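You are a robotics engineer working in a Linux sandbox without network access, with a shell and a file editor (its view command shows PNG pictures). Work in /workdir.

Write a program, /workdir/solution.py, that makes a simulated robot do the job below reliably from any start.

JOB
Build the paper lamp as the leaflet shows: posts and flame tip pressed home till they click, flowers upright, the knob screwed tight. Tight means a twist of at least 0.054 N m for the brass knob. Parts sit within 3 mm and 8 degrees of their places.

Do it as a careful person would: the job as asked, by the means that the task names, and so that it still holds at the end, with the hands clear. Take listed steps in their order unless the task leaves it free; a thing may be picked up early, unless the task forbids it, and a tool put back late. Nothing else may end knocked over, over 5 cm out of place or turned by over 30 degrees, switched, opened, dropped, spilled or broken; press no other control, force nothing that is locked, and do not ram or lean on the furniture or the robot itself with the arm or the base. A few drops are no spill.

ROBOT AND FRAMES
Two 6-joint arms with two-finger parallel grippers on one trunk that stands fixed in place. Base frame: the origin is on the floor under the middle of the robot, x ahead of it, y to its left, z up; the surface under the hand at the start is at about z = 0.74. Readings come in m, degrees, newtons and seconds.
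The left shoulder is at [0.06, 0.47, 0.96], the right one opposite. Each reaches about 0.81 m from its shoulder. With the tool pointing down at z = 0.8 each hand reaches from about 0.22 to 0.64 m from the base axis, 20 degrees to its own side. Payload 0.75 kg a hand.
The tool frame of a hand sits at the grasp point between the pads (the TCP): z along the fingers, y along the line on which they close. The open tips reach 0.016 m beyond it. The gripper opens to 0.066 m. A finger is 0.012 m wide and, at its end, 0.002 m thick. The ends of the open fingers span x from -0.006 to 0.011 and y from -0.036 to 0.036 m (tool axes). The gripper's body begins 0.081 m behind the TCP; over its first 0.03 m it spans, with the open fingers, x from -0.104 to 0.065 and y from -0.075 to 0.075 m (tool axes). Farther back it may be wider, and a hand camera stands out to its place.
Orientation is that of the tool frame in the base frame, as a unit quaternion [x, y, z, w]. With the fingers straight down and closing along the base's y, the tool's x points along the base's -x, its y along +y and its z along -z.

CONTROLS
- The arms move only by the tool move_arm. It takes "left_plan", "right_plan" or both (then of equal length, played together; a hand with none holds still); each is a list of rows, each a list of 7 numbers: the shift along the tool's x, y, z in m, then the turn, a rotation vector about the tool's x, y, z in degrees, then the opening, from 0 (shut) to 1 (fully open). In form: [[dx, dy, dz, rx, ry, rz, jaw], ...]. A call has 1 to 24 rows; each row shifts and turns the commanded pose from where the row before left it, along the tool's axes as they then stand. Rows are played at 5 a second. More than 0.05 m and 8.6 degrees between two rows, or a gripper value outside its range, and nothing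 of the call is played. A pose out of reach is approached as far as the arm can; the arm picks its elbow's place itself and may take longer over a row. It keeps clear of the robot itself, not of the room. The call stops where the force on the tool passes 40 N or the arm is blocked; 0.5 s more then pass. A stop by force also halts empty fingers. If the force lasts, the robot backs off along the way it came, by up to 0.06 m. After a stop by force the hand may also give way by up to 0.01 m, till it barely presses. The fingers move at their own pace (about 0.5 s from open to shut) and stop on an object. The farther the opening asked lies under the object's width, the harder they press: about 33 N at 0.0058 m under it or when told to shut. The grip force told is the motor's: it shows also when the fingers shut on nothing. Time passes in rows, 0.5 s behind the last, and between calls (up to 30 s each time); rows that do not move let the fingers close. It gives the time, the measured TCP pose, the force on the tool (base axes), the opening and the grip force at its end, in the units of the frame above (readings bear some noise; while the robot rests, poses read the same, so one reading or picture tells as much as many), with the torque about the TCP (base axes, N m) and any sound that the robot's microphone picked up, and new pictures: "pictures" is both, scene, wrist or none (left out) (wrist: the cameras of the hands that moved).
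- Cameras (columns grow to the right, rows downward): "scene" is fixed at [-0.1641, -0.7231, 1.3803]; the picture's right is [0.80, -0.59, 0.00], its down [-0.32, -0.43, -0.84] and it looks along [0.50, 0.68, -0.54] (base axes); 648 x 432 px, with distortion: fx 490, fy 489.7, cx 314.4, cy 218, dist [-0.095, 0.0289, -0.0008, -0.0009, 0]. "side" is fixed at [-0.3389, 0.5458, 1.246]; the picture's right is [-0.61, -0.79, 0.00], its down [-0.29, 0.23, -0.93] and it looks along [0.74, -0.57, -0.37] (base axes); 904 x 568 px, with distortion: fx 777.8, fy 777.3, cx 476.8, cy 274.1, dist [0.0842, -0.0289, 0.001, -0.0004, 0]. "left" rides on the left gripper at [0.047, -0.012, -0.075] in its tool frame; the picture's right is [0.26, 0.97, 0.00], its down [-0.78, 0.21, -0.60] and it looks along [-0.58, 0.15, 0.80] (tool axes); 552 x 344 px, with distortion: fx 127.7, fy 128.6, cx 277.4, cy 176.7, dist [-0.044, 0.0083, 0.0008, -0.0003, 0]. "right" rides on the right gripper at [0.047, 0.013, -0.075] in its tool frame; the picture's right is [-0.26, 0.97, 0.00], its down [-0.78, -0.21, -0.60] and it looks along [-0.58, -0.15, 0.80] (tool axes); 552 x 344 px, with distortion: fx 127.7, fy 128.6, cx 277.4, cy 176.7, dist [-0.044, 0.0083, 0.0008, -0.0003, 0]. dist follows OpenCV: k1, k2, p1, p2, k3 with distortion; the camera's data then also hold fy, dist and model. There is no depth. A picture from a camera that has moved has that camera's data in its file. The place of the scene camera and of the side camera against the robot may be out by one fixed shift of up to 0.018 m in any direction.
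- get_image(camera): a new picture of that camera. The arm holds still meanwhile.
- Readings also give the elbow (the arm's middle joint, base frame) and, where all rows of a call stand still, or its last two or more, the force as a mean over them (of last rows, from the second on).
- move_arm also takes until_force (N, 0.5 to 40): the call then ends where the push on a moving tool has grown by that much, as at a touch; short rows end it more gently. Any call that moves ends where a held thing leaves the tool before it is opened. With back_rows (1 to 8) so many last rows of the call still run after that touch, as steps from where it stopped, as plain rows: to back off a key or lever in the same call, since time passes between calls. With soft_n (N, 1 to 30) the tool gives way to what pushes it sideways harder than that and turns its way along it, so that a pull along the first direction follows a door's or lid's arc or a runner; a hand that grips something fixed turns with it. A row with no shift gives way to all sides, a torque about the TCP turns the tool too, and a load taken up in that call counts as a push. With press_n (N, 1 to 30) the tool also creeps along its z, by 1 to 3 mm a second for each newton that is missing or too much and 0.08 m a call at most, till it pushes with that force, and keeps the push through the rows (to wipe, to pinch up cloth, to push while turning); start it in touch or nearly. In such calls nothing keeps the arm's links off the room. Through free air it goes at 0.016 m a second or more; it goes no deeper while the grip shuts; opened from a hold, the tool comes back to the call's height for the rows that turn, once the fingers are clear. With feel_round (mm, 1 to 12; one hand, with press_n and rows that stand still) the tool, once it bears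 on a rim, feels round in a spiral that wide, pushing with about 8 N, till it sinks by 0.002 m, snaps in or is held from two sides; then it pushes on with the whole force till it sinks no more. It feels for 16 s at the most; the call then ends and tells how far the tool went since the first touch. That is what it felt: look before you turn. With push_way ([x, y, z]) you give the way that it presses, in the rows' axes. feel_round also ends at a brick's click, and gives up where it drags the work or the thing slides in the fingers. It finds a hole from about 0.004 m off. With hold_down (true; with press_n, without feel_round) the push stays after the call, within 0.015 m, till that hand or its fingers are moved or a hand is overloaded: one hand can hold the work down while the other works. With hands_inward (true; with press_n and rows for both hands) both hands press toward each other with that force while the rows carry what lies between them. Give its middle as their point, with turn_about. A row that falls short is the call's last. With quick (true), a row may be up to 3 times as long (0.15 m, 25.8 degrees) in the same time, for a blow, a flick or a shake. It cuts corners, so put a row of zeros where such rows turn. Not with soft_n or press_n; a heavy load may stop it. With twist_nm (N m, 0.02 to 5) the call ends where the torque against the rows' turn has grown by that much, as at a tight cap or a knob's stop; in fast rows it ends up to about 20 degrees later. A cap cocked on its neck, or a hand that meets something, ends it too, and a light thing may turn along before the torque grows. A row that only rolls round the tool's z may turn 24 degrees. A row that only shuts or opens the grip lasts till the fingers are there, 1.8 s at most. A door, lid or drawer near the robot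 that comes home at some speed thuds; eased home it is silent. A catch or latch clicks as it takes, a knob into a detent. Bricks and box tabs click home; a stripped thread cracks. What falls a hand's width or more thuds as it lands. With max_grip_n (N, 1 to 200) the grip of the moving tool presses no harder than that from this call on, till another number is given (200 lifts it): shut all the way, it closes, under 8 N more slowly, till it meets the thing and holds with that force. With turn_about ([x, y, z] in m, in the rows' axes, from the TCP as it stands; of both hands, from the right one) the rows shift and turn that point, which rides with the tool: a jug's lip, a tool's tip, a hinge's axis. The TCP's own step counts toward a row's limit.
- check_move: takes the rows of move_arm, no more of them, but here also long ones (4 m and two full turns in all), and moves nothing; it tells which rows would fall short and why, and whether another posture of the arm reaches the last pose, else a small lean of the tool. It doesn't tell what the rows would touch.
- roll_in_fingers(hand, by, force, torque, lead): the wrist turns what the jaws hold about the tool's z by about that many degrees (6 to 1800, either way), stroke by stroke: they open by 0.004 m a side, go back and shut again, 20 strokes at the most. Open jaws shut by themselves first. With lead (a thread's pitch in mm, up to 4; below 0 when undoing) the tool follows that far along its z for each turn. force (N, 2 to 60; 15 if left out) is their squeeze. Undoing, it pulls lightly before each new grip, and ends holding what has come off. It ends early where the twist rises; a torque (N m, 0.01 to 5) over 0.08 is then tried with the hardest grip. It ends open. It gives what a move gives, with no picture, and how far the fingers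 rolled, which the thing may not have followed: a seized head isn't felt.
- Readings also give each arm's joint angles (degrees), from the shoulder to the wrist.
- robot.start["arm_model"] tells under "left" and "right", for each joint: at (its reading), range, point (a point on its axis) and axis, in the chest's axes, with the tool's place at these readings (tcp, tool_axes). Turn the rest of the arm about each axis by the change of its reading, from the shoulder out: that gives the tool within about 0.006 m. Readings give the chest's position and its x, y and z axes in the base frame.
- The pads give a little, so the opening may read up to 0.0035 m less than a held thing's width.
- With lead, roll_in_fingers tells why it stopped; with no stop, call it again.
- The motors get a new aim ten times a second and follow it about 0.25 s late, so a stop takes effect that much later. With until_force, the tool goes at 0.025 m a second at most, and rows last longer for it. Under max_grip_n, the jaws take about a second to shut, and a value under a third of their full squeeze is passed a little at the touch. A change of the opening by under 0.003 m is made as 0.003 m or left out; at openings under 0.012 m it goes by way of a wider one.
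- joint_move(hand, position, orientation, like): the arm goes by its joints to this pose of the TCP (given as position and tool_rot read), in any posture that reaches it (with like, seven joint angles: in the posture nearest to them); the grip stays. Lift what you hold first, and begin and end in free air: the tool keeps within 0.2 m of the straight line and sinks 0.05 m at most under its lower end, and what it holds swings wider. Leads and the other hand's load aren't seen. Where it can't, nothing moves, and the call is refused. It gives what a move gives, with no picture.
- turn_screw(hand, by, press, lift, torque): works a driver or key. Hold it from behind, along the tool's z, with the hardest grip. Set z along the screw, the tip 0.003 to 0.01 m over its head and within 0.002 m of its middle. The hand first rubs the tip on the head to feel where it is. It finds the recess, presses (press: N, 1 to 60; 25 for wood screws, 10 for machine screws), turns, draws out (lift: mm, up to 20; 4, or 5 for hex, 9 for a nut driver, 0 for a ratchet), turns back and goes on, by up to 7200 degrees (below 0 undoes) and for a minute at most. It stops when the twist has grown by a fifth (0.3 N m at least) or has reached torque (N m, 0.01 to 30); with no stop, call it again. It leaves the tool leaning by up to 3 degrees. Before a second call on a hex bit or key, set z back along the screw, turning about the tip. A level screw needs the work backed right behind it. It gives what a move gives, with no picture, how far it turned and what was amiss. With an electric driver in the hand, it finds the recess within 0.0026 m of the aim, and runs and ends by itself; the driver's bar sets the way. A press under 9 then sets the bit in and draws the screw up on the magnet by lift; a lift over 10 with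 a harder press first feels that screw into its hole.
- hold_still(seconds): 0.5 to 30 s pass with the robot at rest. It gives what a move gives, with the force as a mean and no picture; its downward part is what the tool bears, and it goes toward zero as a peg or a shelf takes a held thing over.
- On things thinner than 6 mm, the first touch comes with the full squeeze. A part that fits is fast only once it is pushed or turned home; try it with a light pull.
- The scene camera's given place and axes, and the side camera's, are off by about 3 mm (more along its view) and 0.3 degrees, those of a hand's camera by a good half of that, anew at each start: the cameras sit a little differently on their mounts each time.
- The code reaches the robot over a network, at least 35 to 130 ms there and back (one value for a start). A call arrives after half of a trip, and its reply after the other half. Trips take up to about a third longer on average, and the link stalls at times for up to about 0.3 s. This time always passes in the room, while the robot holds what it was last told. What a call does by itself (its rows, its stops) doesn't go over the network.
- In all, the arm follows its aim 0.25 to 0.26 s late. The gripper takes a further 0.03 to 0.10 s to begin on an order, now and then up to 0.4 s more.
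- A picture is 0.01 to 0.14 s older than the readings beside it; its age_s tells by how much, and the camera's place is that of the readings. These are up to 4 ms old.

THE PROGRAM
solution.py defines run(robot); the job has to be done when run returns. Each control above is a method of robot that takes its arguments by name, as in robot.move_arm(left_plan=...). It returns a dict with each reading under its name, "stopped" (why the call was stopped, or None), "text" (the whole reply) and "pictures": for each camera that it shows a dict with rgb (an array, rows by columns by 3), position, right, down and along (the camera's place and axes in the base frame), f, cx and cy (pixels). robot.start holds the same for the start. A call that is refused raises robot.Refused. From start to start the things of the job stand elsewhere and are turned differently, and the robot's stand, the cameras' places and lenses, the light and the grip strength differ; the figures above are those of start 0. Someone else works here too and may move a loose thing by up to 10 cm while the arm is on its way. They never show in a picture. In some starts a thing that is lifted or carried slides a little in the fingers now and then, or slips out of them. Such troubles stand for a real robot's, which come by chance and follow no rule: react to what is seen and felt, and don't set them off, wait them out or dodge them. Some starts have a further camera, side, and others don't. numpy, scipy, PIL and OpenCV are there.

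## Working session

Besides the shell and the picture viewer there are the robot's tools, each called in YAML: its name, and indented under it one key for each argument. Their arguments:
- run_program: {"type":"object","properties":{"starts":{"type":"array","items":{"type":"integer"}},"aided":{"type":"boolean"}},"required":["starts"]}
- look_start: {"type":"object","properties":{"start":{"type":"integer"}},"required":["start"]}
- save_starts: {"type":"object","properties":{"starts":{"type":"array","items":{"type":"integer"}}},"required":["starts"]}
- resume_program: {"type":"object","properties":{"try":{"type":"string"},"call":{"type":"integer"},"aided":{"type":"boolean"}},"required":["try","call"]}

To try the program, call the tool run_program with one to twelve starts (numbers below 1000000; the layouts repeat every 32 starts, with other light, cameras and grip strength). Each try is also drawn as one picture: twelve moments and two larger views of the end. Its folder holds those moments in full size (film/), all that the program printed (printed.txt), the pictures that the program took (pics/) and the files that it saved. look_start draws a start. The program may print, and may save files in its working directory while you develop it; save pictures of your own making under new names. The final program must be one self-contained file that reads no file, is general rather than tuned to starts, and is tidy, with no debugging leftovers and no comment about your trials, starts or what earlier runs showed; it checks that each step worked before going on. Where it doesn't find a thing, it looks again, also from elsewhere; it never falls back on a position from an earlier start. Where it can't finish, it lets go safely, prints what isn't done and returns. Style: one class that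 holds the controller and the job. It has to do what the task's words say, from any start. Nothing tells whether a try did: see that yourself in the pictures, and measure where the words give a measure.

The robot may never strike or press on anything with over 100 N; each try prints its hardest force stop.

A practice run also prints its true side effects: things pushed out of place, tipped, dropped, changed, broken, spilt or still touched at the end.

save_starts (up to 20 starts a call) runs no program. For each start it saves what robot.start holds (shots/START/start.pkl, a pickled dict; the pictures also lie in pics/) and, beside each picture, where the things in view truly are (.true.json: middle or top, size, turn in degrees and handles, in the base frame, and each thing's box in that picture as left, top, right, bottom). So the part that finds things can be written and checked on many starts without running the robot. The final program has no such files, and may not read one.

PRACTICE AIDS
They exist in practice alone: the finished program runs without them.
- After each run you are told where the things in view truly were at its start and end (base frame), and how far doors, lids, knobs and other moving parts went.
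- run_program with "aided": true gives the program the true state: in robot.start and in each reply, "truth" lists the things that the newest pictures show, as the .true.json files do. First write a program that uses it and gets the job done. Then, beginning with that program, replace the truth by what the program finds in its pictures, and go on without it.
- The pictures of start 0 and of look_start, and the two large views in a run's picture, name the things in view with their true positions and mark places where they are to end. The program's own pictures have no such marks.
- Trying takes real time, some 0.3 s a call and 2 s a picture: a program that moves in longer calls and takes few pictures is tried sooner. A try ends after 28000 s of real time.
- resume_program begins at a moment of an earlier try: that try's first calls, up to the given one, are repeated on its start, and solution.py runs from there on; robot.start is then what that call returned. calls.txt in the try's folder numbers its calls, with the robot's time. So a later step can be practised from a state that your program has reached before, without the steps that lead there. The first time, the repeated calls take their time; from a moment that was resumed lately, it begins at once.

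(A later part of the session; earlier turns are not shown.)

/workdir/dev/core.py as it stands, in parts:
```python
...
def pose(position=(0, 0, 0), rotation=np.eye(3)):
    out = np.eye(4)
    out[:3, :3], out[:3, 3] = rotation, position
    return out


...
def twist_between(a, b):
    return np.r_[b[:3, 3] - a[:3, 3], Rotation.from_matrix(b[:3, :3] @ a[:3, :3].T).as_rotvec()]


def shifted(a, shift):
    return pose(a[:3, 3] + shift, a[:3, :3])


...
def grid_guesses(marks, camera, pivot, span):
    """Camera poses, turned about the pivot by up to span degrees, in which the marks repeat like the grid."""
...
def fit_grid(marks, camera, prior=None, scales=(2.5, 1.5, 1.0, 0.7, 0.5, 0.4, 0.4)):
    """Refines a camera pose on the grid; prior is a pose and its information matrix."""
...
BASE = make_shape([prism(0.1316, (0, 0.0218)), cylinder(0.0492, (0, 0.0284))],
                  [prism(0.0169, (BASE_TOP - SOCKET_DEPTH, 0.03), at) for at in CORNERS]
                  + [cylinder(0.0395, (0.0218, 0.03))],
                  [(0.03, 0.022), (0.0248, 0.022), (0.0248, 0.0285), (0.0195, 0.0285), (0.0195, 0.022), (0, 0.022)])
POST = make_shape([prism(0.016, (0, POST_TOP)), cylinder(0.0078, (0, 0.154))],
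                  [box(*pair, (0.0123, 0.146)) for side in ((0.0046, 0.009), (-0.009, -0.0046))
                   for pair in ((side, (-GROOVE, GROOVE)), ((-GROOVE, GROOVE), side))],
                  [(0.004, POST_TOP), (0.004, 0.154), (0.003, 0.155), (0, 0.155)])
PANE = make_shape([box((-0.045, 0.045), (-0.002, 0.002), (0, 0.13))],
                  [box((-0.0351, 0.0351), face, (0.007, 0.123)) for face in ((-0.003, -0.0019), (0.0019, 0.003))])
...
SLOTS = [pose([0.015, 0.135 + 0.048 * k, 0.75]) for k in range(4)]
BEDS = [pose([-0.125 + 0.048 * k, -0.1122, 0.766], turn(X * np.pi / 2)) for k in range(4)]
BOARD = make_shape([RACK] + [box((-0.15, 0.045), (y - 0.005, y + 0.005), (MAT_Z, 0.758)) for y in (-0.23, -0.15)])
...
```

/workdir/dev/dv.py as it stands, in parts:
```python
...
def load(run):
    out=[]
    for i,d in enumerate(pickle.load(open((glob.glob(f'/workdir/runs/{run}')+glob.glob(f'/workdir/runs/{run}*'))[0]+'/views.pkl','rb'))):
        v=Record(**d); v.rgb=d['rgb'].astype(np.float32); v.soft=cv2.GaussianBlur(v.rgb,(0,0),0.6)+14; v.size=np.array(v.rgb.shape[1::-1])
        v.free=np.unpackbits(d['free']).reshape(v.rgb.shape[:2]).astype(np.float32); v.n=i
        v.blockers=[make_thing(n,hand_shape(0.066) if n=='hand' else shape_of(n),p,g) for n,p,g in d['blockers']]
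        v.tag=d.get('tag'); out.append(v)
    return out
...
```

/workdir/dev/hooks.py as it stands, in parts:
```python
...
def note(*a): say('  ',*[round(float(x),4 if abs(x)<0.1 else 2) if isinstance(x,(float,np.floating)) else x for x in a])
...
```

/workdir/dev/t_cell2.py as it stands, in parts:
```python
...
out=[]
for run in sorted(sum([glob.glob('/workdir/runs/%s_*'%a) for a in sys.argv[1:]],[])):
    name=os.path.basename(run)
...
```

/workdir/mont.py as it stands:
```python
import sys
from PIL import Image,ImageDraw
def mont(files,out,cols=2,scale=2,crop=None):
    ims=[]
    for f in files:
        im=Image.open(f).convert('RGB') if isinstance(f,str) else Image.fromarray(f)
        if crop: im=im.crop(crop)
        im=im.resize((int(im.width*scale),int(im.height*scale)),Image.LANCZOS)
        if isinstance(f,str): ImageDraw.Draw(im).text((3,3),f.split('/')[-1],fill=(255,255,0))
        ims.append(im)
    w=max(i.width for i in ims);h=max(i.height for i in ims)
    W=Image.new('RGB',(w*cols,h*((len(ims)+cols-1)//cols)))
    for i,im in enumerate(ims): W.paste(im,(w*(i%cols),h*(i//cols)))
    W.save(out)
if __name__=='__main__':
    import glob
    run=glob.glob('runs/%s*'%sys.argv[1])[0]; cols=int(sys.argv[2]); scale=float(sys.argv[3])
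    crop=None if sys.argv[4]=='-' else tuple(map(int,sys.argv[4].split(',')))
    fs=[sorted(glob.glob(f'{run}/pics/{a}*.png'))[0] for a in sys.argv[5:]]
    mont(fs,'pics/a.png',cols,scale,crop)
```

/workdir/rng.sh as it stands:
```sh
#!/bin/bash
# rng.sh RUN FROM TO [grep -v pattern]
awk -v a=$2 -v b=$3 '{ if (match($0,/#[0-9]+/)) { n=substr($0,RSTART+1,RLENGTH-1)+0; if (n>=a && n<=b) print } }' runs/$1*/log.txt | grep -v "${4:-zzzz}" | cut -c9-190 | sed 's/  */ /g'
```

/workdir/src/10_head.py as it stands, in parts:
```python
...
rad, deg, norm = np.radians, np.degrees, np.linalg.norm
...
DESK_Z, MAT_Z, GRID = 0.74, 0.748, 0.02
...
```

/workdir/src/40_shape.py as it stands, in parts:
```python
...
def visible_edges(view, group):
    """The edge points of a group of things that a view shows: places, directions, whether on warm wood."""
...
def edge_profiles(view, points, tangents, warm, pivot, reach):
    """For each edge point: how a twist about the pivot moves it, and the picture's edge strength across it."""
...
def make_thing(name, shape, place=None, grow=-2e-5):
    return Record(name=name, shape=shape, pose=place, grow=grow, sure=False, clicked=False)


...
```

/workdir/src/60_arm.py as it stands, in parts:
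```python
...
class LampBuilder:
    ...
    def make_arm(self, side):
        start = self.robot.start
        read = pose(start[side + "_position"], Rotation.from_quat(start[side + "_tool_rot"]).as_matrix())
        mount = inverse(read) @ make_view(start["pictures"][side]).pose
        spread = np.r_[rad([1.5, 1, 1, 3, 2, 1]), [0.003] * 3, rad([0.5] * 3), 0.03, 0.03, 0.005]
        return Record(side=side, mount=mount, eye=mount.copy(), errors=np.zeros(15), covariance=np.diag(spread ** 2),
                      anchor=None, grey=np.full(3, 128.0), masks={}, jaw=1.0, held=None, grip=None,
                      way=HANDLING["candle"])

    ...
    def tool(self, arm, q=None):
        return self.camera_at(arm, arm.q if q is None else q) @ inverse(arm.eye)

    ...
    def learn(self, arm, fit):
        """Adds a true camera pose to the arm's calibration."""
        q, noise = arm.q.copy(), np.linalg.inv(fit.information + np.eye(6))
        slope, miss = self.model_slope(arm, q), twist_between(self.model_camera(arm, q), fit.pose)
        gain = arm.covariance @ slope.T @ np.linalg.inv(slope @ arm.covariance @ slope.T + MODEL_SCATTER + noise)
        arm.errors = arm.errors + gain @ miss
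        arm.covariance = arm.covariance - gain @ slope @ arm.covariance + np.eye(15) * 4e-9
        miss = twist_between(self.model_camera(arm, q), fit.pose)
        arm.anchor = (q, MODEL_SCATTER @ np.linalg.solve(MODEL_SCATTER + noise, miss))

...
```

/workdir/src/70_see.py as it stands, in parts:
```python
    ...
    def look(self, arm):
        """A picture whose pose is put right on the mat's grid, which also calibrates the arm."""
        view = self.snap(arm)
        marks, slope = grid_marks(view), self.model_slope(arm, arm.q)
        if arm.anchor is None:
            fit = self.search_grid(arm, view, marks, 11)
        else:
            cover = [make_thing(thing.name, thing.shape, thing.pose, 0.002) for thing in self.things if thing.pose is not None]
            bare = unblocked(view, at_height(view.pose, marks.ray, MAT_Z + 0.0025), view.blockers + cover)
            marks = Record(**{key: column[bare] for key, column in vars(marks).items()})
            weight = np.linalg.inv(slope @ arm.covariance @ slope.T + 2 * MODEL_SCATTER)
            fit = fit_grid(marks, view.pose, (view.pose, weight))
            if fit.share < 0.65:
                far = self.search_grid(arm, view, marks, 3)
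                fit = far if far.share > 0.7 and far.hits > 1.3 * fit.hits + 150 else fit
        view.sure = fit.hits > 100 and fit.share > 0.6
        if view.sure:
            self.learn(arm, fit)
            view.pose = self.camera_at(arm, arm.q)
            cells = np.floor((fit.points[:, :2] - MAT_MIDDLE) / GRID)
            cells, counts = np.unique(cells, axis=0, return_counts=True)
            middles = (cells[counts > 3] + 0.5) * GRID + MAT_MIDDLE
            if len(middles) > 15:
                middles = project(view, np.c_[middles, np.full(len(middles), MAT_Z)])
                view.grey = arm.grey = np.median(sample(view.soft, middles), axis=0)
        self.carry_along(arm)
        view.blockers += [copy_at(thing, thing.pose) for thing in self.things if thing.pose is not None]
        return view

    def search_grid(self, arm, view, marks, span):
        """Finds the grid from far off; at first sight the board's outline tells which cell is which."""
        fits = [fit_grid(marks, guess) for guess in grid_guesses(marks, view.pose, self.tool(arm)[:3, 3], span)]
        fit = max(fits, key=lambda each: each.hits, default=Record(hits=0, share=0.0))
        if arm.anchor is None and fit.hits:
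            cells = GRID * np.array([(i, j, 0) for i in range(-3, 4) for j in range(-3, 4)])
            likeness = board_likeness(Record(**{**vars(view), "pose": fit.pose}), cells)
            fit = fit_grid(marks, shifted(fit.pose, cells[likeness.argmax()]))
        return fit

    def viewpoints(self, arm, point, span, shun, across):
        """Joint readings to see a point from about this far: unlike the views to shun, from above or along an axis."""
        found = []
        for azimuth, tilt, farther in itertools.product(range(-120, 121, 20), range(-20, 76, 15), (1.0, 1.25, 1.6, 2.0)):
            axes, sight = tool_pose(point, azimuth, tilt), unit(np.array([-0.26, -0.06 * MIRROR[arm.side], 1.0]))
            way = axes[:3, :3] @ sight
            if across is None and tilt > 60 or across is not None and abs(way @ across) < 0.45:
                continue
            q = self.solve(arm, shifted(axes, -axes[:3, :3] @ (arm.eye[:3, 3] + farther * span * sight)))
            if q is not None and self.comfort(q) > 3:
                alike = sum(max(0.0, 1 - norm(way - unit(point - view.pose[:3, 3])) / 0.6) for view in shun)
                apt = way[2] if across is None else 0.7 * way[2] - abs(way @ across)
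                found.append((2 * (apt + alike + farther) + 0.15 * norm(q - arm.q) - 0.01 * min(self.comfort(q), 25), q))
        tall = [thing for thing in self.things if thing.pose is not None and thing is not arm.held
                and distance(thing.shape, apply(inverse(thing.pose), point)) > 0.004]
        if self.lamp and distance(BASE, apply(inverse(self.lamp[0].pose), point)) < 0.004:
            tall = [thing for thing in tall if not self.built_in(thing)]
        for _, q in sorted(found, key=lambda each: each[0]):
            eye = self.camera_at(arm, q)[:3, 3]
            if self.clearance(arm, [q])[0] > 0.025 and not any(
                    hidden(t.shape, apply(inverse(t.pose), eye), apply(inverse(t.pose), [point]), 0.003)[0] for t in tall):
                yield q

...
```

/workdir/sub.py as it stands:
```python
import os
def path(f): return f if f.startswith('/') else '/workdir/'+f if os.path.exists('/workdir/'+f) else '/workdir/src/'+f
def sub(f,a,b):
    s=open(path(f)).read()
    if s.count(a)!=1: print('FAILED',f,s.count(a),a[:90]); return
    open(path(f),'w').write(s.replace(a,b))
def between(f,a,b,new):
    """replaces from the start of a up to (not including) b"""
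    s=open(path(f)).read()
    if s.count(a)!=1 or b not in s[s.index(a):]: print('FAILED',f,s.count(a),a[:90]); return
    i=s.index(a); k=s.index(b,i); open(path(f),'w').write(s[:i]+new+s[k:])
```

```bash
cd /workdir && sed -n 100,243p src/40_shape.py; sed -n 1,68p src/50_parts.py
```

```text
            enter, leave = np.maximum(enter, 0), np.minimum(leave, 1)
            blocked = enter < leave
            for first, last in holes:
                blocked &= (first > enter) | (last < leave)
            out[some] |= blocked
    return out


def distance(shape, points):
    """How far points lie outside a shape's solids."""
    nearest = np.inf
    for block in shape.solids:
        local = points - (block.low + block.high) / 2
        over = np.abs(local) - (block.high - block.low) / 2
        if block.round:
            over = np.stack([norm(local[..., :2], axis=-1) - block.high[0], over[..., 2]], -1)
        nearest = np.minimum(nearest, norm(np.maximum(over, 0), axis=-1) + np.minimum(over.max(-1), 0))
    return nearest


def unblocked(view, points, things):
    """Which points are in the picture and behind none of the things."""
    seen = in_sight(view, project(view, points))
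    for thing in things:
        local = inverse(thing.pose)
        seen &= ~hidden(thing.shape, apply(local, view.pose[:3, 3]), apply(local, points), thing.grow)
    return seen


def visible_edges(view, group):
    """The edge points of a group of things that a view shows: places, directions, whether on warm wood."""
    names = [thing.name for thing in group]
    others, found = [thing for thing in view.blockers if thing.name not in names], []
    for thing in group:
        eye = apply(inverse(thing.pose), view.pose[:3, 3])
        points, tangents = outline(thing.shape, eye)
        seen = ~hidden(thing.shape, eye, points)
        points, tangents = apply(thing.pose, points[seen]), tangents[seen] @ thing.pose[:3, :3].T
        seen = unblocked(view, points, others + [other for other in group if other is not thing])
        found.append((points[seen], tangents[seen], np.full(seen.sum(), thing.shape.warm)))
    return [np.concatenate(column) for column in zip(*found)]


def edge_profiles(view, points, tangents, warm, pivot, reach):
    """For each edge point: how a twist about the pivot moves it, and the picture's edge strength across it."""
    pixels = project(view, points)
    gain = np.stack([(project(view, points + 1e-5 * axis) - pixels) / 1e-5 for axis in np.eye(3)], -1)
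    along = np.einsum("nij,nj->ni", gain, tangents)
    length = np.maximum(norm(along, axis=1), 1e-9)
    along /= length[:, None]
    across = along[:, ::-1] * [1, -1]
    shift = np.einsum("ni,nij->nj", across, gain)
    line = pixels[:, None] + across[:, None] * np.arange(-reach - 1.5, reach + 1.6, 0.5)[:, None]
    colour = sum(sample(view.soft, line + k * along[:, None]) for k in (-1, 0, 1)) / 3
    slope = (colour[:, 4:-2] - colour[:, 2:-4]) * 2 / (colour[:, 6:] + colour[:, :-6])
    grey = slope.mean(-1)
    strength = np.sqrt(grey ** 2 + 1.5 * ((slope - grey[..., None]) ** 2).sum(-1))
    warmth = np.log(colour[..., 0] / colour[..., 2] * view.grey[2] / view.grey[0])
    gate = np.where(warm[:, None], np.clip((np.maximum(warmth[:, 6:], warmth[:, :-6]) - 0.1) / 0.12, 0.1, 1), 1)
    gate = gate * in_sight(view, line[:, 3:-3])
    return Record(slope=np.c_[shift, np.cross(points - pivot, shift)], strength=strength, sign=np.sign(grey),
                  step=norm(colour[:, 4:-2] - colour[:, 2:-4], axis=-1), score=gate * strength / (strength + 0.06),
                  weight=np.minimum(length * 0.001, 1))


def nearest_edges(edges, width):
    """The offset in pixels of the likeliest edge on each profile, its score, and its brighter side."""
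    s = edges.step
    offsets = (np.arange(s.shape[1]) - s.shape[1] // 2) * 0.5
    merit = (edges.score * np.sqrt(edges.strength) * np.exp(-0.5 * (offsets / width) ** 2))[:, 1:-1]
    merit = merit * (s[:, 1:-1] >= s[:, :-2]) * (s[:, 1:-1] > s[:, 2:])
    each, k = np.arange(len(s)), merit.argmax(1) + 1
    left, middle, right = s[each, k - 1], s[each, k], s[each, k + 1]
    fine = np.clip(0.25 * (left - right) / np.minimum(left - 2 * middle + right, -1e-9), -0.25, 0.25)
    return offsets[k] + fine, edges.score[each, k] * (merit.max(1) > 0), edges.sign[each, k]


def best_shift(edges, slope):
    """A random search, from coarse to fine, for the amounts that lay the profiles' middles on edges."""
    every = max(1, len(slope) // 400)
    score = (edges.score * edges.weight[:, None])[::every].astype(np.float32)
    slope, rng, size = slope[::every].astype(np.float32), np.random.default_rng(0), slope.shape[1]
    tries, spread = np.vstack([np.zeros(size), rng.normal(size=(2000, size))]), 1.0
    for blur in (3.0, 2.0, 1.2, 0.8, 0.5):
        table = cv2.GaussianBlur(score, (15, 1), blur)
        table -= table.mean(1, keepdims=True)
        index = np.clip(2 * tries.astype(np.float32) @ slope.T + table.shape[1] / 2, 0, table.shape[1] - 1)
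        merit = table[np.arange(len(table)), index.astype(int)].mean(1) - 0.002 * (tries ** 2).sum(1)
        best, spread = tries[np.argsort(-merit)[:30]], spread * 0.55
        noise = rng.normal(size=(750, size)) * spread * rng.uniform(0.1, 1, (750, 1))
        tries = np.vstack([best, np.repeat(best, 25, 0) + noise])
    return best[0]


def fit_edges(views, group, freedom, pivot=None):
    """Fits a rigid group of things to the views; the columns of freedom are the twists it may be off by."""
    pivot = group[0].pose[:3, 3] if pivot is None else pivot

    def motion(amount):
        return twisted(pose(pivot), freedom @ amount) @ pose(-pivot)

    def gather(amount, reach):
        moved = [copy_at(thing, motion(amount) @ thing.pose) for thing in group]
        edges = [vars(edge_profiles(view, *visible_edges(view, moved), pivot, reach)) for view in views]
        edges = Record(**{key: np.concatenate([each[key] for each in edges]) for key in edges[0]})
        return edges, edges.slope @ freedom

    amount = np.zeros(freedom.shape[1])
    failed = Record(motion=np.eye(4), pose=group[0].pose, quality=0.0, count=0, amount=amount, sigma=amount + 1)
    edges, slope = gather(amount, 1)
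    if len(slope) < 8:
        return failed
    reach = min(np.ceil(2.5 * np.percentile(norm(slope, axis=1), 90)) + 2, 24)
    amount = best_shift(*gather(amount, reach))
    for width, scale in ((1.5, 1.0), (1.0, 0.6), (0.8, 0.45)):
        edges, slope = gather(amount, 3)
        if len(slope) < 8:
            return failed
        offset, score, brighter = nearest_edges(edges, width)
        slope = np.c_[slope, BLOOM * brighter]
        step = np.zeros(slope.shape[1])
        for _ in range(4):
            trust = 2 * edges.weight * score ** 2 / (1 + ((offset - slope @ step) / scale) ** 2) ** 2
            information = slope.T @ (slope * trust[:, None]) + np.eye(len(step))
            step = np.linalg.solve(information, slope.T @ (trust * offset) - np.r_[amount, 0])
        amount = amount + step[:-1]
    matched = (np.abs(offset - slope @ step) < 0.8) & (score > 0.25)
    return Record(motion=motion(amount), pose=motion(amount) @ group[0].pose, amount=amount,
                  quality=float(edges.weight @ matched / edges.weight.sum()), count=int(matched.sum()),
                  sigma=np.sqrt(np.diag(np.linalg.inv(information)))[:-1])


def leeway(shift, tilt, spin, axes=np.eye(3)):
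    """Twists along and about the given axes: shifts in m, tilts (about x and y) and spin (about z) in degrees."""
    sizes = np.r_[np.broadcast_to(shift, 3), rad(np.broadcast_to(tilt, 2)), rad(spin)]
    return (np.kron(np.eye(2), axes) * sizes)[:, sizes > 0]


def make_thing(name, shape, place=None, grow=-2e-5):
    return Record(name=name, shape=shape, pose=place, grow=grow, sure=False, clicked=False)


def copy_at(thing, place):
    return make_thing(thing.name, thing.shape, place, thing.grow)


# The parts. Each has its origin in the middle of its underside and z up.

def turned(profile, warm=True):
    """A shape turned from a (radius, height) profile."""
    solids = [cylinder(2 * min(a[0], b[0]) + abs(a[0] - b[0]) * 0.5 - 2e-4, (a[1], b[1]))
              for a, b in zip(profile, profile[1:]) if b[1] > a[1]]
    return make_shape(solids, [], profile, 0.0015, warm)


CORNERS = [(0.05 * i, 0.05 * j) for i in (-1, 1) for j in (-1, 1)]
BASE_TOP, SOCKET_DEPTH, POST_TOP, GROOVE = 0.022, 0.013, 0.145, 0.0024
BASE = make_shape([prism(0.1316, (0, 0.0218)), cylinder(0.0492, (0, 0.0284))],
                  [prism(0.0169, (BASE_TOP - SOCKET_DEPTH, 0.03), at) for at in CORNERS]
                  + [cylinder(0.0395, (0.0218, 0.03))],
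                  [(0.03, 0.022), (0.0248, 0.022), (0.0248, 0.0285), (0.0195, 0.0285), (0.0195, 0.022), (0, 0.022)])
POST = make_shape([prism(0.016, (0, POST_TOP)), cylinder(0.0078, (0, 0.154))],
                  [box(*pair, (0.0123, 0.146)) for side in ((0.0046, 0.009), (-0.009, -0.0046))
                   for pair in ((side, (-GROOVE, GROOVE)), ((-GROOVE, GROOVE), side))],
                  [(0.004, POST_TOP), (0.004, 0.154), (0.003, 0.155), (0, 0.155)])
PANE = make_shape([box((-0.045, 0.045), (-0.002, 0.002), (0, 0.13))],
                  [box((-0.0351, 0.0351), face, (0.007, 0.123)) for face in ((-0.003, -0.0019), (0.0019, 0.003))])
PANE_CORNERS = np.array([-0.045 * X, 0.045 * X])
LID = make_shape([prism(0.128, (0, 0.01)), cylinder(0.0058, (0, 0.02))],
                 [prism(0.0098, (-0.001, 0.011), at) for at in CORNERS]
                 + [prism(0.033, (-0.001, 0.011), 0.49 * np.array(at)) for at in CORNERS],
                 [(0.003, 0.01), (0.003, 0.02), (0, 0.02)])
CANDLE = turned([(0, 0), (0.019, 0), (0.019, 0.0414), (0.0034, 0.0414), (0.0034, 0.049), (0, 0.049)], warm=False)
FLAME = turned([(0.0034, 0.008), (0.0034, 0), (0.008, 0), (0.008, 0.0095), (0.0089, 0.015), (0.006, 0.025), (0.0005, 0.035),
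                (0, 0.035)])
KNOB = turned([(0, 0), (0.0086, 0), (0.0086, 0.012), (0.0138, 0.012), (0.0138, 0.0208), (0, 0.0208)])

# The board with its rack and rails, the room round it, and a hand as it blocks a view.
RACK = box((-0.04, 0.07), (0.115, 0.3), (MAT_Z, 0.776))
SLOTS = [pose([0.015, 0.135 + 0.048 * k, 0.75]) for k in range(4)]
BEDS = [pose([-0.125 + 0.048 * k, -0.1122, 0.766], turn(X * np.pi / 2)) for k in range(4)]
BOARD = make_shape([RACK] + [box((-0.15, 0.045), (y - 0.005, y + 0.005), (MAT_Z, 0.758)) for y in (-0.23, -0.15)])
ROOM = Record(solids=[box((DESK_EDGE, 0.6), (-0.9, 0.9), (0.6, DESK_Z)),
                      box(*np.c_[MAT_MIDDLE - MAT_HALF, MAT_MIDDLE + MAT_HALF], (0.6, MAT_Z)),
                      box((0.1, 0.6), (-0.9, 0.9), (0.6, 0.78)), box((0.17, 0.6), (-0.9, 0.9), (0.6, 0.9)),
                      box((0.12, 0.6), (-0.5, 0), (0.6, 0.86)), box((0.15, 0.6), (-0.5, 0), (0.6, 1.01)),
                      box((DESK_EDGE, 0.6), (0.47, 0.9), (0.6, 0.87)), box((DESK_EDGE, 0.6), (-0.9, -0.56), (0.6, 0.8)),
                      box((-0.12, 0.6), (-0.9, -0.68), (0.97, 1.3)), box((0.25, 0.6), (-0.9, 0.9), (0.6, 2))])
TRUNK = Record(solids=[box((-0.5, 0.178), (-0.62, 0.62), (0, 0.836))])
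PEDESTAL = Record(solids=[cylinder(0.31, (-0.3, -0.11)), cylinder(0.22, (-0.3, 0.04))])


def hand_shape(opening):
    blocks = [box((-0.02, 0.025), (-0.075, 0.075), (-0.1, -0.075)), box((-0.105, 0.068), (-0.024, 0.024), (-0.14, -0.068)),
              prism(0.075, (-0.5, -0.1))]
    for depth, side in itertools.product(np.arange(0.008, 0.095, 0.008), (-1, 1)):
        size = min(depth, 0.07)
        across = sorted(side * (opening / 2 + np.array([0.0, 0.002 + 0.35 * size])))
        blocks.append(box((-0.001 - 0.33 * size, 0.01 + 0.3 * size), across, (0.016 - depth, 0.024 - depth)))
    return Record(solids=blocks, holes=[], low=np.array([-0.105, -0.075, -0.5]), high=np.array([0.068, 0.075, 0.016]))


def finger_edges(opening):
    """The outline of both fingers, as a shape without a body."""
    lines = np.vstack([(FINGER_OUTLINE + Y * opening / 2) * [1, side, 1] for side in (-1, 1)])
    counts = np.ceil(norm(lines[:, 1] - lines[:, 0], axis=1) / 0.002).astype(int)
    return Record(points=np.vstack([np.linspace(*line, n) for line, n in zip(lines, counts)]),
                  tangents=np.repeat(unit(lines[:, 1] - lines[:, 0]), counts, 0), flanks=np.zeros((0, 4)),
                  solids=[], holes=[], low=np.zeros(3), high=np.zeros(3), warm=False)


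def board_likeness(view, shifts):
```

```bash
cd /workdir/dev && cat > t_cell3.py <<'EOF'
from dv import *
import os
cells=GRID*np.array([(i,j,0) for i in (0,-1,1) for j in (0,-1,1)])
kit=[make_thing('board',BOARD,np.eye(4)),make_thing('base',BASE,pose(Z*MAT_Z))]+[make_thing('pane %d'%k,PANE,s) for k,s in enumerate(SLOTS)]+[make_thing('post %d'%k,POST,s) for k,s in enumerate(BEDS)]
def evidence(view,camera):
    view=Record(**{**vars(view),'pose':camera})
    points,tangents,warm=visible_edges(view,kit)
    if len(points)<8: return 0
    edges=edge_profiles(view,points,tangents,warm&False,np.zeros(3),4)
    s=edges.score
    mid=s.shape[1]//2
    return edges.weight@(s[:,mid-1:mid+2].mean(1)-s.mean(1))
for run in sorted(sum([glob.glob('/workdir/runs/%s_*'%a) for a in sys.argv[1:]],[])):
    name=os.path.basename(run)
    try: D=pickle.load(open(run+'/views.pkl','rb'))[:10]
    except Exception: continue
    rows=[]; t=time.time()
    for i,d in enumerate(D):
        v=Record(**d); v.rgb=d['rgb'].astype(np.float32); v.soft=cv2.GaussianBlur(v.rgb,(0,0),0.6)+14; v.size=np.array(v.rgb.shape[1::-1])
        v.free=np.unpackbits(d['free']).reshape(v.rgb.shape[:2]).astype(np.float32); v.blockers=[]
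        L=np.array([evidence(v,shifted(v.pose,c)) for c in cells]); rows.append('%.0f/%.0f'%(L[0],L[1:].max()))
    print(name,*rows,'%.1fs'%(time.time()-t))
EOF
python3 t_cell3.py 038 034 033
```

```text
033_start18 300/90 269/194 128/82 248/134 155/53 119/27 109/20 108/44 170/44 225/58 2.4s
033_start33 225/92 195/145 114/74 219/126 139/46 162/60 65/16 118/40 102/22 107/46 2.4s
033_start35 203/83 215/147 128/85 215/126 138/49 86/19 106/24 100/40 161/44 205/53 2.5s
033_start36 316/133 257/182 134/82 270/148 162/56 137/32 56/15 71/15 124/32 100/53 2.4s
033_start39 291/105 249/167 116/67 269/151 132/31 106/43 153/39 108/41 187/54 244/59 2.6s
033_start41 206/82 223/157 20/15 117/50 208/93 141/45 130/32 136/55 201/67 238/62 2.6s
033_start51 314/122 267/189 116/71 239/132 158/53 95/21 173/47 119/55 109/28 267/45 2.5s
033_start9 243/111 234/177 33/26 156/72 242/106 102/29 65/13 78/12 193/35 188/44 2.5s
034_start36 311/133 255/180 138/85 270/146 167/57 140/29 57/14 73/16 120/33 106/55 2.4s
034_start40 194/94 164/97 57/25 247/128 158/51 103/28 138/37 86/14 207/31 317/79 2.5s
034_start41 204/82 223/157 18/14 121/56 206/94 141/46 131/33 135/56 201/63 240/61 2.7s
034_start42 195/72 237/166 103/68 205/126 129/46 188/56 98/26 114/40 120/24 136/57 2.5s
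034_start46 219/100 207/135 99/66 204/122 127/45 79/21 133/28 96/37 154/43 176/48 2.6s
034_start9 240/111 235/181 32/26 156/68 246/106 103/28 65/11 76/13 196/35 192/43 2.4s
038_start20 216/75 234/178 27/22 247/137 150/34 109/40 158/47 132/54 214/55 234/61 2.5s
038_start21 236/124 155/105 64/25 224/128 107/26 104/28 11/144 16/61 194/45 2/175 2.4s
038_start22 230/93 214/146 104/67 206/121 123/40 122/51 139/22 123/49 170/48 227/59 2.5s
038_start23 289/116 273/193 109/64 251/141 157/55 117/31 118/34 86/15 215/36 187/79 2.5s
038_start24 241/103 218/153 102/62 213/121 142/49 112/42 141/40 113/45 183/48 230/64 2.6s
038_start25 216/94 242/169 100/63 201/121 132/44 87/22 127/26 116/47 194/52 258/63 2.6s
038_start41 206/79 225/158 20/15 126/59 207/94 138/43 130/32 135/56 208/60 240/61 2.6s
```

```bash
cd /workdir && cat > /tmp/p.py <<'EOF'
from sub import sub,between
sub('40_shape.py', '''def nearest_edges(edges, width):''', '''def edge_evidence(view, camera, group):
    """How many more edges a view shows right on a group's outlines than beside them, for a pose of the camera."""
    view = Record(**{**vars(view), "pose": camera})
    points, tangents, warm = visible_edges(view, group)
    if len(points) < 8:
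        return 0.0
    edges = edge_profiles(view, points, tangents, np.zeros_like(warm), np.zeros(3), 4)
    middle = edges.score.shape[1] // 2
    return edges.weight @ (edges.score[:, middle - 1:middle + 2].mean(1) - edges.score.mean(1))


def nearest_edges(edges, width):''')
sub('70_see.py', '''        view.sure = fit.hits > 100 and fit.share > 0.6
''', '''        if fit.hits > 100 and (arm.lessons < 7 or norm(twist_between(view.pose, fit.pose) * [1, 1, 1, 0.2, 0.2, 0.1]) > 0.005):
            fit = self.right_cell(arm, view, marks, fit)
        view.sure = fit.hits > 100 and fit.share > 0.6
''')
between('70_see.py', '''    def search_grid(self, arm, view, marks, span):''', '''    def viewpoints(''', '''    def search_grid(self, arm, view, marks, span):
        """Finds the grid from far off."""
        fits = [fit_grid(marks, guess) for guess in grid_guesses(marks, view.pose, self.tool(arm)[:3, 3], span)]
        return max(fits, key=lambda each: each.hits, default=Record(hits=0, share=0.0))

    def right_cell(self, arm, view, marks, fit):
        """A grid fit may be off by whole cells: the edges of what stands on the mat tell which cell is which."""
        steps = (0, 1, -1) if arm.lessons else (0, 1, -1, 2, -2, 3, -3)
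        cameras = [shifted(fit.pose, GRID * np.array([i, j, 0])) for i in steps for j in steps]
        known = [self.board] + [thing for thing in self.things if thing.sure and thing is not arm.held]
        evidence = np.array([edge_evidence(view, camera, known) for camera in cameras])
        note("cells", evidence[0], evidence[1:].max(), evidence.argmax())
        if evidence.max() > (1.5 * evidence[0] + 15 if arm.lessons else evidence[0]):
            return fit_grid(marks, cameras[evidence.argmax()])
        return fit

''')
sub('60_arm.py', "anchor=None, grey=", "anchor=None, lessons=0, grey=")
sub('60_arm.py', '''        arm.errors = arm.errors + gain @ miss
''', '''        arm.errors, arm.lessons = arm.errors + gain @ miss, arm.lessons + 1
''')
EOF
PYTHONPATH=/workdir python3 /tmp/p.py; grep -n "\.sure" src/*.py | grep -v "view.sure"; sed -i 's/for a in j.arms: a.way=getattr(a,.way.,HANDLING\[.candle.\])/for a in j.arms: a.lessons=getattr(a,"lessons",20)/' dev/hooks.py; grep -n lessons dev/hooks.py
```

```text
src/70_see.py:55:        known = [self.board] + [thing for thing in self.things if thing.sure and thing is not arm.held]
src/80_handle.py:39:        thing.pose, thing.sure = fit.pose, True
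src/80_handle.py:180:        thing.sure = False
src/80_handle.py:350:        thing.pose, thing.sure = shifted(thing.pose, move), False
src/82_insert.py:15:        base.sure = best.quality > 0.45
src/82_insert.py:16:        if not base.sure:
src/82_insert.py:243:        thing.pose, thing.sure = fit.pose, fit.quality > 0.6
src/85_job.py:18:        base.seat, base.sure, self.lamp = np.eye(4), True, [base]
src/85_job.py:20:            self.add("pane %d" % count, PANE, slot).sure = True
src/85_job.py:21:            self.add("post %d" % count, POST, bed).sure = True
src/85_job.py:81:        if not thing.sure:
src/85_job.py:157:        routes = [self.route(part, seat) if part.sure else None for part in parts]
src/85_job.py:174:                if not self.lamp[0].sure:
46:            for a in j.arms: a.lessons=getattr(a,"lessons",20)
```

```bash
cd /workdir && cat > /tmp/p.py <<'EOF'
from sub import sub,between
sub('70_see.py', "if thing.sure and thing is not arm.held]", "if thing.pose is not None and thing is not arm.held]")
EOF
PYTHONPATH=/workdir python3 /tmp/p.py; grep -n "SAVED 12" runs/038_start41/log.txt; awk '/SAVED 12/{f=1} f' runs/038_start41/log.txt | grep -v " look \| lamp " | cut -c9-150 | sed 's/  */ /g' | head -120
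```

```text
563:[ 940.2 #719] SAVED 12 719
#719] SAVED 12 719
#719] route knob 1.41 left left 20.0 20.0
#725] take knob 0.89 105 [ 0.96 0.79 0.20]
#728] gripped 0.0262 33.1 [ 0.89 0.43 -0.18]
#730] grip 0.6 0.83 SLID [-1.33 -0.17 2.05]
#733] grip 0.8 0.8 [-0.05 0.18 0.08]
#735] lower [-0.41 -0.13 0.07] [19.7, -17.1, 3.6]
#736] grip 0.73 0.82 [-0.15 -0.01 -0.20]
#738] lower [-0.44 -1.33 2.40] [18.2, -16.7, 3.9]
#739] slide [-0.26 -1.77 9.67] [-12.4, 11.1, 0.1]
#740] slide [ 0.13 -1.39 9.33] [15.0, -14.0, 4.6]
#741] slide [ 0.06 -1.23 9.37] [6.8, -6.7, 1.1]
#742] slide [ 0.71 -1.94 9.25] [7.5, -8.1, 14.7]
#743] grip 0.73 0.78 [-0.03 0.19 0.13]
#746] lower [ 0.45 0.22 -1.20] [20.2, -19.4, 2.9]
#747] grip 0.67 0.77 [-0.04 0.09 0.08]
#749] lower [-0.23 -0.40 2.80] [17.9, -18.7, 3.6]
#750] slide [ 0.37 -1.58 9.89] [-15.3, 14.8, -2.1]
#751] slide [ 0.22 -1.34 9.85] [-13.6, 12.5, 0.5]
#752] slide [ 0.53 -1.53 9.76] [-6.4, 6.3, 8.7]
#753] slide [ 0.40 -1.34 9.85] [-2.5, 3.1, 8.2]
#754] grip 0.77 0.77 [ 0.05 0.19 0.21]
#757] lower [ 0.62 0.06 -1.10] [20.4, -19.2, 2.2]
#758] grip 0.71 0.7 [ 0.12 0.18 0.23]
#760] lower [-1.35 -0.99 2.81] [18.2, -17.9, 3.0]
#761] slide [-1.46 -0.67 9.88] [-6.8, 6.4, 3.2]
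#762] slide [-1.29 -0.62 9.99] [-10.7, 9.7, 1.9]
#763] slide [-0.77 -1.10 9.92] [-3.7, 4.2, 5.8]
#764] slide [-0.32 -1.20 9.86] [5.1, -7.0, 12.1]
#765] grip 0.73 0.76 [ 0.10 0.20 0.21]
#768] lower [ 0.63 -0.63 1.94] [17.3, -17.5, 3.5]
#769] grip 0.76 0.76 [ 0.13 0.19 0.29]
#771] lower [-1.40 -1.81 2.82] [18.4, -17.2, 3.4]
#772] slide [-2.60 0.38 9.97] [-8.6, 8.8, 2.3]
#773] slide [-1.42 -0.50 10.08] [-1.5, 0.3, 3.7]
#774] slide [-1.36 -0.34 10.12] [-13.2, 11.6, -0.1]
#775] slide [-1.35 -0.19 10.04] [-1.2, -0.8, 9.5]
#776] grip 0.8 0.8 [ 0.12 0.18 0.23]
#779] lower [ 0.60 -0.17 2.31] [12.7, -12.4, 1.7]
#780] grip 0.71 0.77 [ 0.01 -0.01 0.10]
#782] lower [-0.50 -0.69 2.62] [17.3, -17.5, 3.5]
#783] slide [-1.99 0.53 9.75] [-11.5, 10.8, 0.4]
#784] slide [-1.72 0.06 9.99] [1.5, -1.8, 5.6]
#785] slide [-1.18 -0.34 9.84] [9.2, -8.8, 15.2]
#786] slide [-1.40 -0.01 9.91] [-6.3, 4.1, 6.4]
#787] grip 0.64 0.71 [ 0.13 0.14 0.21]
#790] lower [-0.05 0.39 1.17] [15.5, -15.4, 2.1]
#791] grip 0.71 0.79 [ 0.10 -0.00 0.17]
#793] lower [-0.64 -1.29 2.67] [17.8, -16.5, 4.4]
#794] slide [-0.02 -1.43 9.95] [-15.8, 14.3, 1.2]
#795] slide [-0.67 0.80 9.45] [-3.3, 4.0, -3.4]
#796] slide [-0.50 0.49 6.05] [5.2, -4.9, 9.2]
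#797] grip 0.78 0.78 [ 0.25 -0.02 0.37]
#798] in [ 0.15 -0.32 5.93]
#807] misfit knob 0.87 219 [ 0.12 0.45 -0.33] [ 0.78 -0.13 0.00] [ 0.18 0.14 0.04 0.34 0.35]
#811] knob 0.93 6.81
#813] knob 0.77 6.93
#820] stroke 13 0.2 0.0601 13.2 0.0266
#823] knob 0.88 6.33
#832] stroke 13 0.22 0.0071 11.6 0.0267
#835] knob 0.83 5.91
#844] stroke 13 0.18 0.0289 11.7 0.0267
#847] knob 0.8 5.37
#856] stroke 13 0.18 -0.0413 12.2 0.0267
#859] knob 0.87 5.15
#868] stroke 13 0.2 0.0013 11.7 0.0267
#871] knob 0.91 4.91
#880] stroke 13 0.17 0.0249 12.0 0.0266
#883] knob 0.83 4.48
#892] stroke 13 0.19 -0.0312 11.4 0.0267
#895] knob 0.87 4.29
#905] stroke 13 0.18 0.0143 12.8 0.0267
#908] knob 0.85 3.91
#917] stroke 13 0.15 -0.0502 11.6 0.0267
#920] knob 0.86 3.56
#929] stroke 13 0.18 0.0037 13.4 0.0265
#932] knob 0.8 3.05
#943] stroke 13 0.16 -0.0735 11.0 0.0267
#946] knob 0.83 2.72
#955] stroke 13 0.14 -0.0438 11.4 0.0267
#958] knob 0.79 2.41
#967] stroke 13 0.14 0.0011 12.6 0.0267
#970] knob 0.84 2.06
#979] stroke 13 0.13 -0.0255 13.0 0.0266
#982] knob 0.83 1.84
#994] stroke 13 0.14 -0.0618 11.3 0.0267
#997] knob 0.8 1.4
#1007] stroke 13 0.16 -0.0373 13.8 0.0266
#1010] knob 0.81 1.12
#1019] stroke 13 0.14 0.0164 12.5 0.0267
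#1022] knob 0.85 0.78
#1033] stroke 13 0.21 0.0126 12.3 0.0267
#1036] knob 0.77 0.54
#1045] stroke 13 0.24 0.0429 11.8 0.0267
#1048] knob 0.71 0.43
#1058] stroke 13 0.2 0.0083 12.4 0.0268
#1061] knob 0.76 0.42
#1070] stroke 13 0.21 0.0088 11.9 0.0268
#1073] knob 0.78 0.46
#1082] stroke 13 0.21 0.0628 11.9 0.0267
#1085] knob 0.71 0.34
#1094] stroke 13 0.24 0.0782 11.7 0.0268
#1097] knob 0.8 0.43
#1106] stroke 13 0.26 0.0416 11.6 0.0267
#1109] knob 0.78 0.35
#1121] stroke 13 0.23 0.11 13.0 0.0267
#1124] knob 0.66 0.3
#1133] stroke 13 0.27 0.067 11.9 0.0267
#1136] knob 0.67 0.3
#1146] stroke 13 0.28 0.0613 12.9 0.0267
#1149] knob 0.81 0.33
#1161] stroke 13 0.23 0.0738 13.0 0.0267
#1164] knob 0.78 0.35
#1176] stroke 13 0.26 0.1 11.7 0.0268
#1179] knob 0.77 0.32
#1188] stroke 13 0.23 0.0881 12.1 0.0268
#1191] knob 0.72 0.27
#1200] stroke 13 0.24 0.0736 11.4 0.0267
#1203] knob 0.67 0.29
#1213] stroke 13 0.3 0.0969 12.0 0.0267
```

```bash
cd /workdir && ./rng.sh 038_start41 1213 1270 " look \| lamp " | head -30; for r in runs/03[348]_*; do echo -n "${r#runs/} "; grep stroke $r/log.txt | awk '{n=NF; printf "%s/%.2f ", $(n-3), $(n-2)}' | tr -s ' ' | awk '{printf "n=%d first:", NF; for(i=1;i<=3;i++) printf " %s",$i; printf "  last:"; for(i=NF-5;i<=NF;i++) if(i>0) printf " %s",$i}'; echo; done
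```

```text
#1213] stroke 13 0.3 0.0969 12.0 0.0267
#1216] knob 0.71 0.41
#1228] stroke 13 0.23 0.0877 12.1 0.0268
#1230] TROUBLE the knob does not get tight
#1239] misfit knob 0.88 230 [-0.07 0.26 0.44] [-0.30 0.67 0.00] [ 0.18 0.20 0.03 0.31 0.35]
#1243] knob 0.89 0.48
#1245] knob 0.74 0.47
#1250] stroke 12 0.32 0.15 11.9 0.0267
#1253] knob 0.82 0.32
#1258] stroke 12 0.32 0.11 12.9 0.0267
#1263] SAVED 13 1263
#1263] ALL DONE
033_start18 n=18 first: 0.12/0.05 0.0855/0.03 0.0736/0.02  last: 0.07/0.07 0.0789/0.05 0.0486/-0.03 0.0518/0.02 0.33/0.31 0.35/0.31
033_start33 n=13 first: 0.0788/0.03 0.0655/-0.00 0.0679/-0.01  last: 0.0629/0.03 0.0819/-0.03 0.11/0.06 0.0969/0.07 0.11/0.11 0.17/0.16
033_start35 n=18 first: 0.13/0.10 0.0969/0.00 0.0776/0.08  last: 0.12/0.02 0.0931/0.00 0.0821/0.04 0.11/0.01 0.31/0.25 0.28/0.22
033_start36 
033_start39 n=22 first: 0.14/-0.03 0.16/0.02 0.12/0.02  last: 0.15/-0.04 0.13/0.17 0.28/0.16 0.25/0.08 0.31/0.13 0.28/0.13
033_start41 
033_start51 n=16 first: 0.0778/0.00 0.11/-0.00 0.0918/-0.01  last: -0.0073/-0.00 0.0445/0.02 0.13/-0.02 0.29/0.17 0.29/0.15 0.34/0.10
033_start9 
034_start36 n=14 first: -0.039/-0.02 0.0989/0.07 0.13/0.02  last: 0.0377/0.05 0.0845/0.09 0.1/0.07 0.12/0.06 0.2/0.22 0.18/0.33
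034_start40 n=14 first: 0.0854/0.02 0.057/0.04 0.0422/0.03  last: 0.12/0.11 0.12/0.05 0.12/0.09 0.11/0.08 0.16/0.20 0.2/0.17
034_start41 
034_start42 n=16 first: 0.0012/-0.01 0.0988/-0.00 0.0802/0.05  last: 0.11/-0.00 0.11/0.04 0.0392/-0.01 0.18/0.20 0.22/0.16 0.23/0.19
034_start46 n=19 first: 0.0902/0.10 0.0296/0.00 0.049/-0.01  last: -0.0347/-0.06 0.0562/-0.00 0.0298/-0.02 0.0558/0.01 0.25/0.23 0.23/0.19
034_start9 n=21 first: 0.23/-0.03 0.2/-0.02 0.18/-0.03  last: 0.17/0.01 0.17/0.02 0.16/-0.03 0.17/0.03 0.35/0.19 0.32/0.17
038_start20 n=22 first: 0.17/0.00 0.22/0.03 0.16/-0.01  last: 0.28/0.11 0.23/0.05 -0.25/-0.41 0.16/0.15 0.18/0.18 0.29/0.20
038_start21 
038_start22 n=18 first: 0.19/-0.03 0.18/0.05 0.21/0.08  last: 0.17/0.01 0.21/-0.01 0.26/0.05 0.31/0.15 0.32/0.20 0.42/0.21
038_start23 n=15 first: 0.11/-0.02 0.039/0.04 0.0829/0.11  last: 0.0936/0.09 0.0648/-0.02 0.12/0.06 0.0677/0.09 0.15/0.18 0.14/0.15
038_start24 n=15 first: 0.12/0.06 0.0759/0.02 -0.0072/-0.02  last: 0.0799/-0.04 0.0717/-0.00 0.0908/0.12 0.0582/-0.02 0.3/0.20 0.28/0.22
038_start25 n=21 first: 0.16/0.07 0.0827/0.04 0.12/0.03  last: 0.12/0.03 0.0828/0.03 0.23/0.08 0.22/0.17 0.31/0.17 0.26/0.19
038_start41 n=35 first: 0.2/0.06 0.22/0.01 0.18/0.03  last: 0.23/0.09 0.24/0.07 0.3/0.10 0.23/0.09 0.32/0.15 0.32/0.11
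```

```bash
cd /workdir && ./rng.sh 038_start41 800 1270 | grep " lamp " | awk '{print $1,$(NF-8),$(NF-7),$(NF-6),$(NF-5)}' | tr '\n' ';' | cut -c1-1800; echo; grep -n "left the tool" -B12 -A25 runs/038_start20/log.txt | cut -c9-170 | sed 's/  */ /g' | head -70
```

```text
#807] 748.70] -7.11 [ 0.08;#811] 747.92] -7.06 [ 0.07;#813] 748.63] -7.1 [ 0.08;#823] 748.91] -6.71 [ 0.09;#835] 748.65] -7.12 [ 0.09;#847] 749.01] -7.22 [ 0.09;#859] 749.01] -7.07 [ 0.09;#871] 749.05] -6.93 [ 0.09;#883] 749.05] -7.08 [ 0.09;#895] 749.20] -7.17 [ 0.09;#908] 749.07] -7.02 [ 0.09;#920] 748.98] -7.18 [ 0.09;#932] 748.80] -7.25 [ 0.09;#946] 748.83] -7.07 [ 0.09;#958] 748.87] -7.13 [ 0.09;#970] 748.82] -7.07 [ 0.09;#982] 748.81] -7.2 [ 0.09;#997] 749.01] -7.02 [ 0.09;#1010] 749.02] -7.07 [ 0.09;#1022] 749.13] -6.96 [ 0.09;#1036] 748.94] -7.38 [ 0.08;#1048] 748.77] -7.35 [ 0.09;#1061] 749.24] -7.2 [ 0.08;#1073] 748.94] -7.5 [ 0.08;#1085] 748.98] -7.63 [ 0.09;#1097] 748.61] -7.73 [ 0.09;#1109] 748.81] -7.77 [ 0.09;#1124] 748.74] -7.83 [ 0.09;#1136] 748.79] -7.87 [ 0.09;#1149] 748.75] -7.88 [ 0.09;#1164] 748.61] -8.06 [ 0.09;#1179] 748.89] -7.49 [ 0.09;#1191] 748.73] -8.24 [ 0.09;#1203] 748.98] -7.6 [ 0.09;#1216] 748.87] -8.34 [ 0.09;#1239] 748.56] -8.16 [ 0.07;#1243] 748.19] -8.38 [ 0.07;#1245] 748.40] -8.47 [ 0.08;#1253] 748.21] -8.51 [ 0.10;

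7.6 #917] look 184 right sure [-0.41 0.47 -0.10 0.05 -0.13 0.01]
7.6 #917] lamp 0.78 1007 [-86.00 2.12 749.08] -7.3 [ 0.07 0.12 0.20 0.46 0.28 0.07]
7.6 #917] knob 0.8 0.76
4.1 #926] stroke 15 0.28 0.11 11.9 0.0266
6.7 #929] look 185 right sure [-0.10 0.04 -0.06 -0.02 -0.12 -0.02]
6.7 #929] lamp 0.76 971 [-85.89 2.03 749.14] -7.38 [ 0.07 0.12 0.20 0.47 0.29 0.07]
6.7 #929] knob 0.78 0.67
3.9 #939] stroke 15 0.23 0.0518 12.7 0.027
6.6 #942] look 186 right sure [-0.26 0.31 -0.11 -0.01 -0.14 0.05]
6.6 #942] lamp 0.78 1035 [-86.28 2.40 748.89] -7.42 [ 0.07 0.11 0.21 0.45 0.27 0.07]
6.6 #942] knob 0.76 0.71
6.0 #954] stroke 15 -0.25 -0.41 12.8 0.0171
6.0 #955] !! move_arm stopped in row 1 (right hand): the held thing left the tool; the commanded pose is now the measured one ['stopped in row 1 (right hand): 
8.0 #955] TROUBLE the right arm stopped: stopped in row 1 (right hand): the held thing left the tool; the commanded pose is now the measured one
1.6 #959] look 187 right sure [-0.51 0.31 0.54 0.07 -0.12 -0.07]
4.8 #962] look 188 right sure [-0.16 -0.39 -0.88 0.11 -0.02 -0.03]
4.8 #962] lamp 0.32 941 [-85.63 1.05 748.13] -8.55 [ 0.15 0.13 0.39 0.54 0.54 0.16]
4.8 #962] lamp 0.77 2148 [-84.18 -9.23 748.26] -16.49 [ 0.02 0.02 0.21 0.28 0.29 0.02]
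4.8 #962] lamp 0.77 2154 [-84.17 -9.28 748.30] -16.5 [ 0.12 0.11 0.21 0.28 0.29 0.09]
4.8 #962] misfit knob 0.89 190 [ 0.68 0.25 -0.47] [ 0.40 -0.09 0.00] [ 0.25 0.18 0.05 0.41 0.46]
9.3 #965] look 189 right sure [-0.16 -0.36 0.27 0.00 0.02 -0.07]
9.3 #965] lamp 0.84 1160 [-84.65 -9.69 748.76] -16.59 [ 0.17 0.10 0.37 0.38 0.58 0.09]
9.3 #965] knob 0.93 0.88
1.4 #967] look 190 right sure [-0.05 -0.25 0.29 0.00 -0.10 0.01]
1.4 #967] lamp 0.81 942 [-84.17 -9.54 748.58] -16.59 [ 0.12 0.12 0.26 0.44 0.45 0.08]
1.4 #967] knob 0.8 1.01
6.5 #977] stroke 14 0.16 0.15 12.6 0.027
9.2 #980] look 191 right sure [-0.42 0.25 -0.01 -0.01 -0.07 0.03]
9.2 #980] lamp 0.77 1148 [-84.21 -9.72 748.65] -16.84 [ 0.08 0.10 0.25 0.43 0.29 0.07]
9.2 #980] knob 0.88 1.06
5.9 #990] stroke 14 0.18 0.18 12.2 0.0266
8.5 #993] look 192 right sure [-0.18 0.16 0.03 0.02 -0.07 -0.04]
8.5 #993] lamp 0.75 1079 [-84.19 -9.55 748.75] -17.29 [ 0.08 0.11 0.24 0.44 0.29 0.07]
8.5 #993] knob 0.91 1.0
5.2 #1003] stroke 14 0.29 0.2 12.2 0.0266
0.1 #1008] SAVED 13 1008
0.1 #1008] ALL DONE
```

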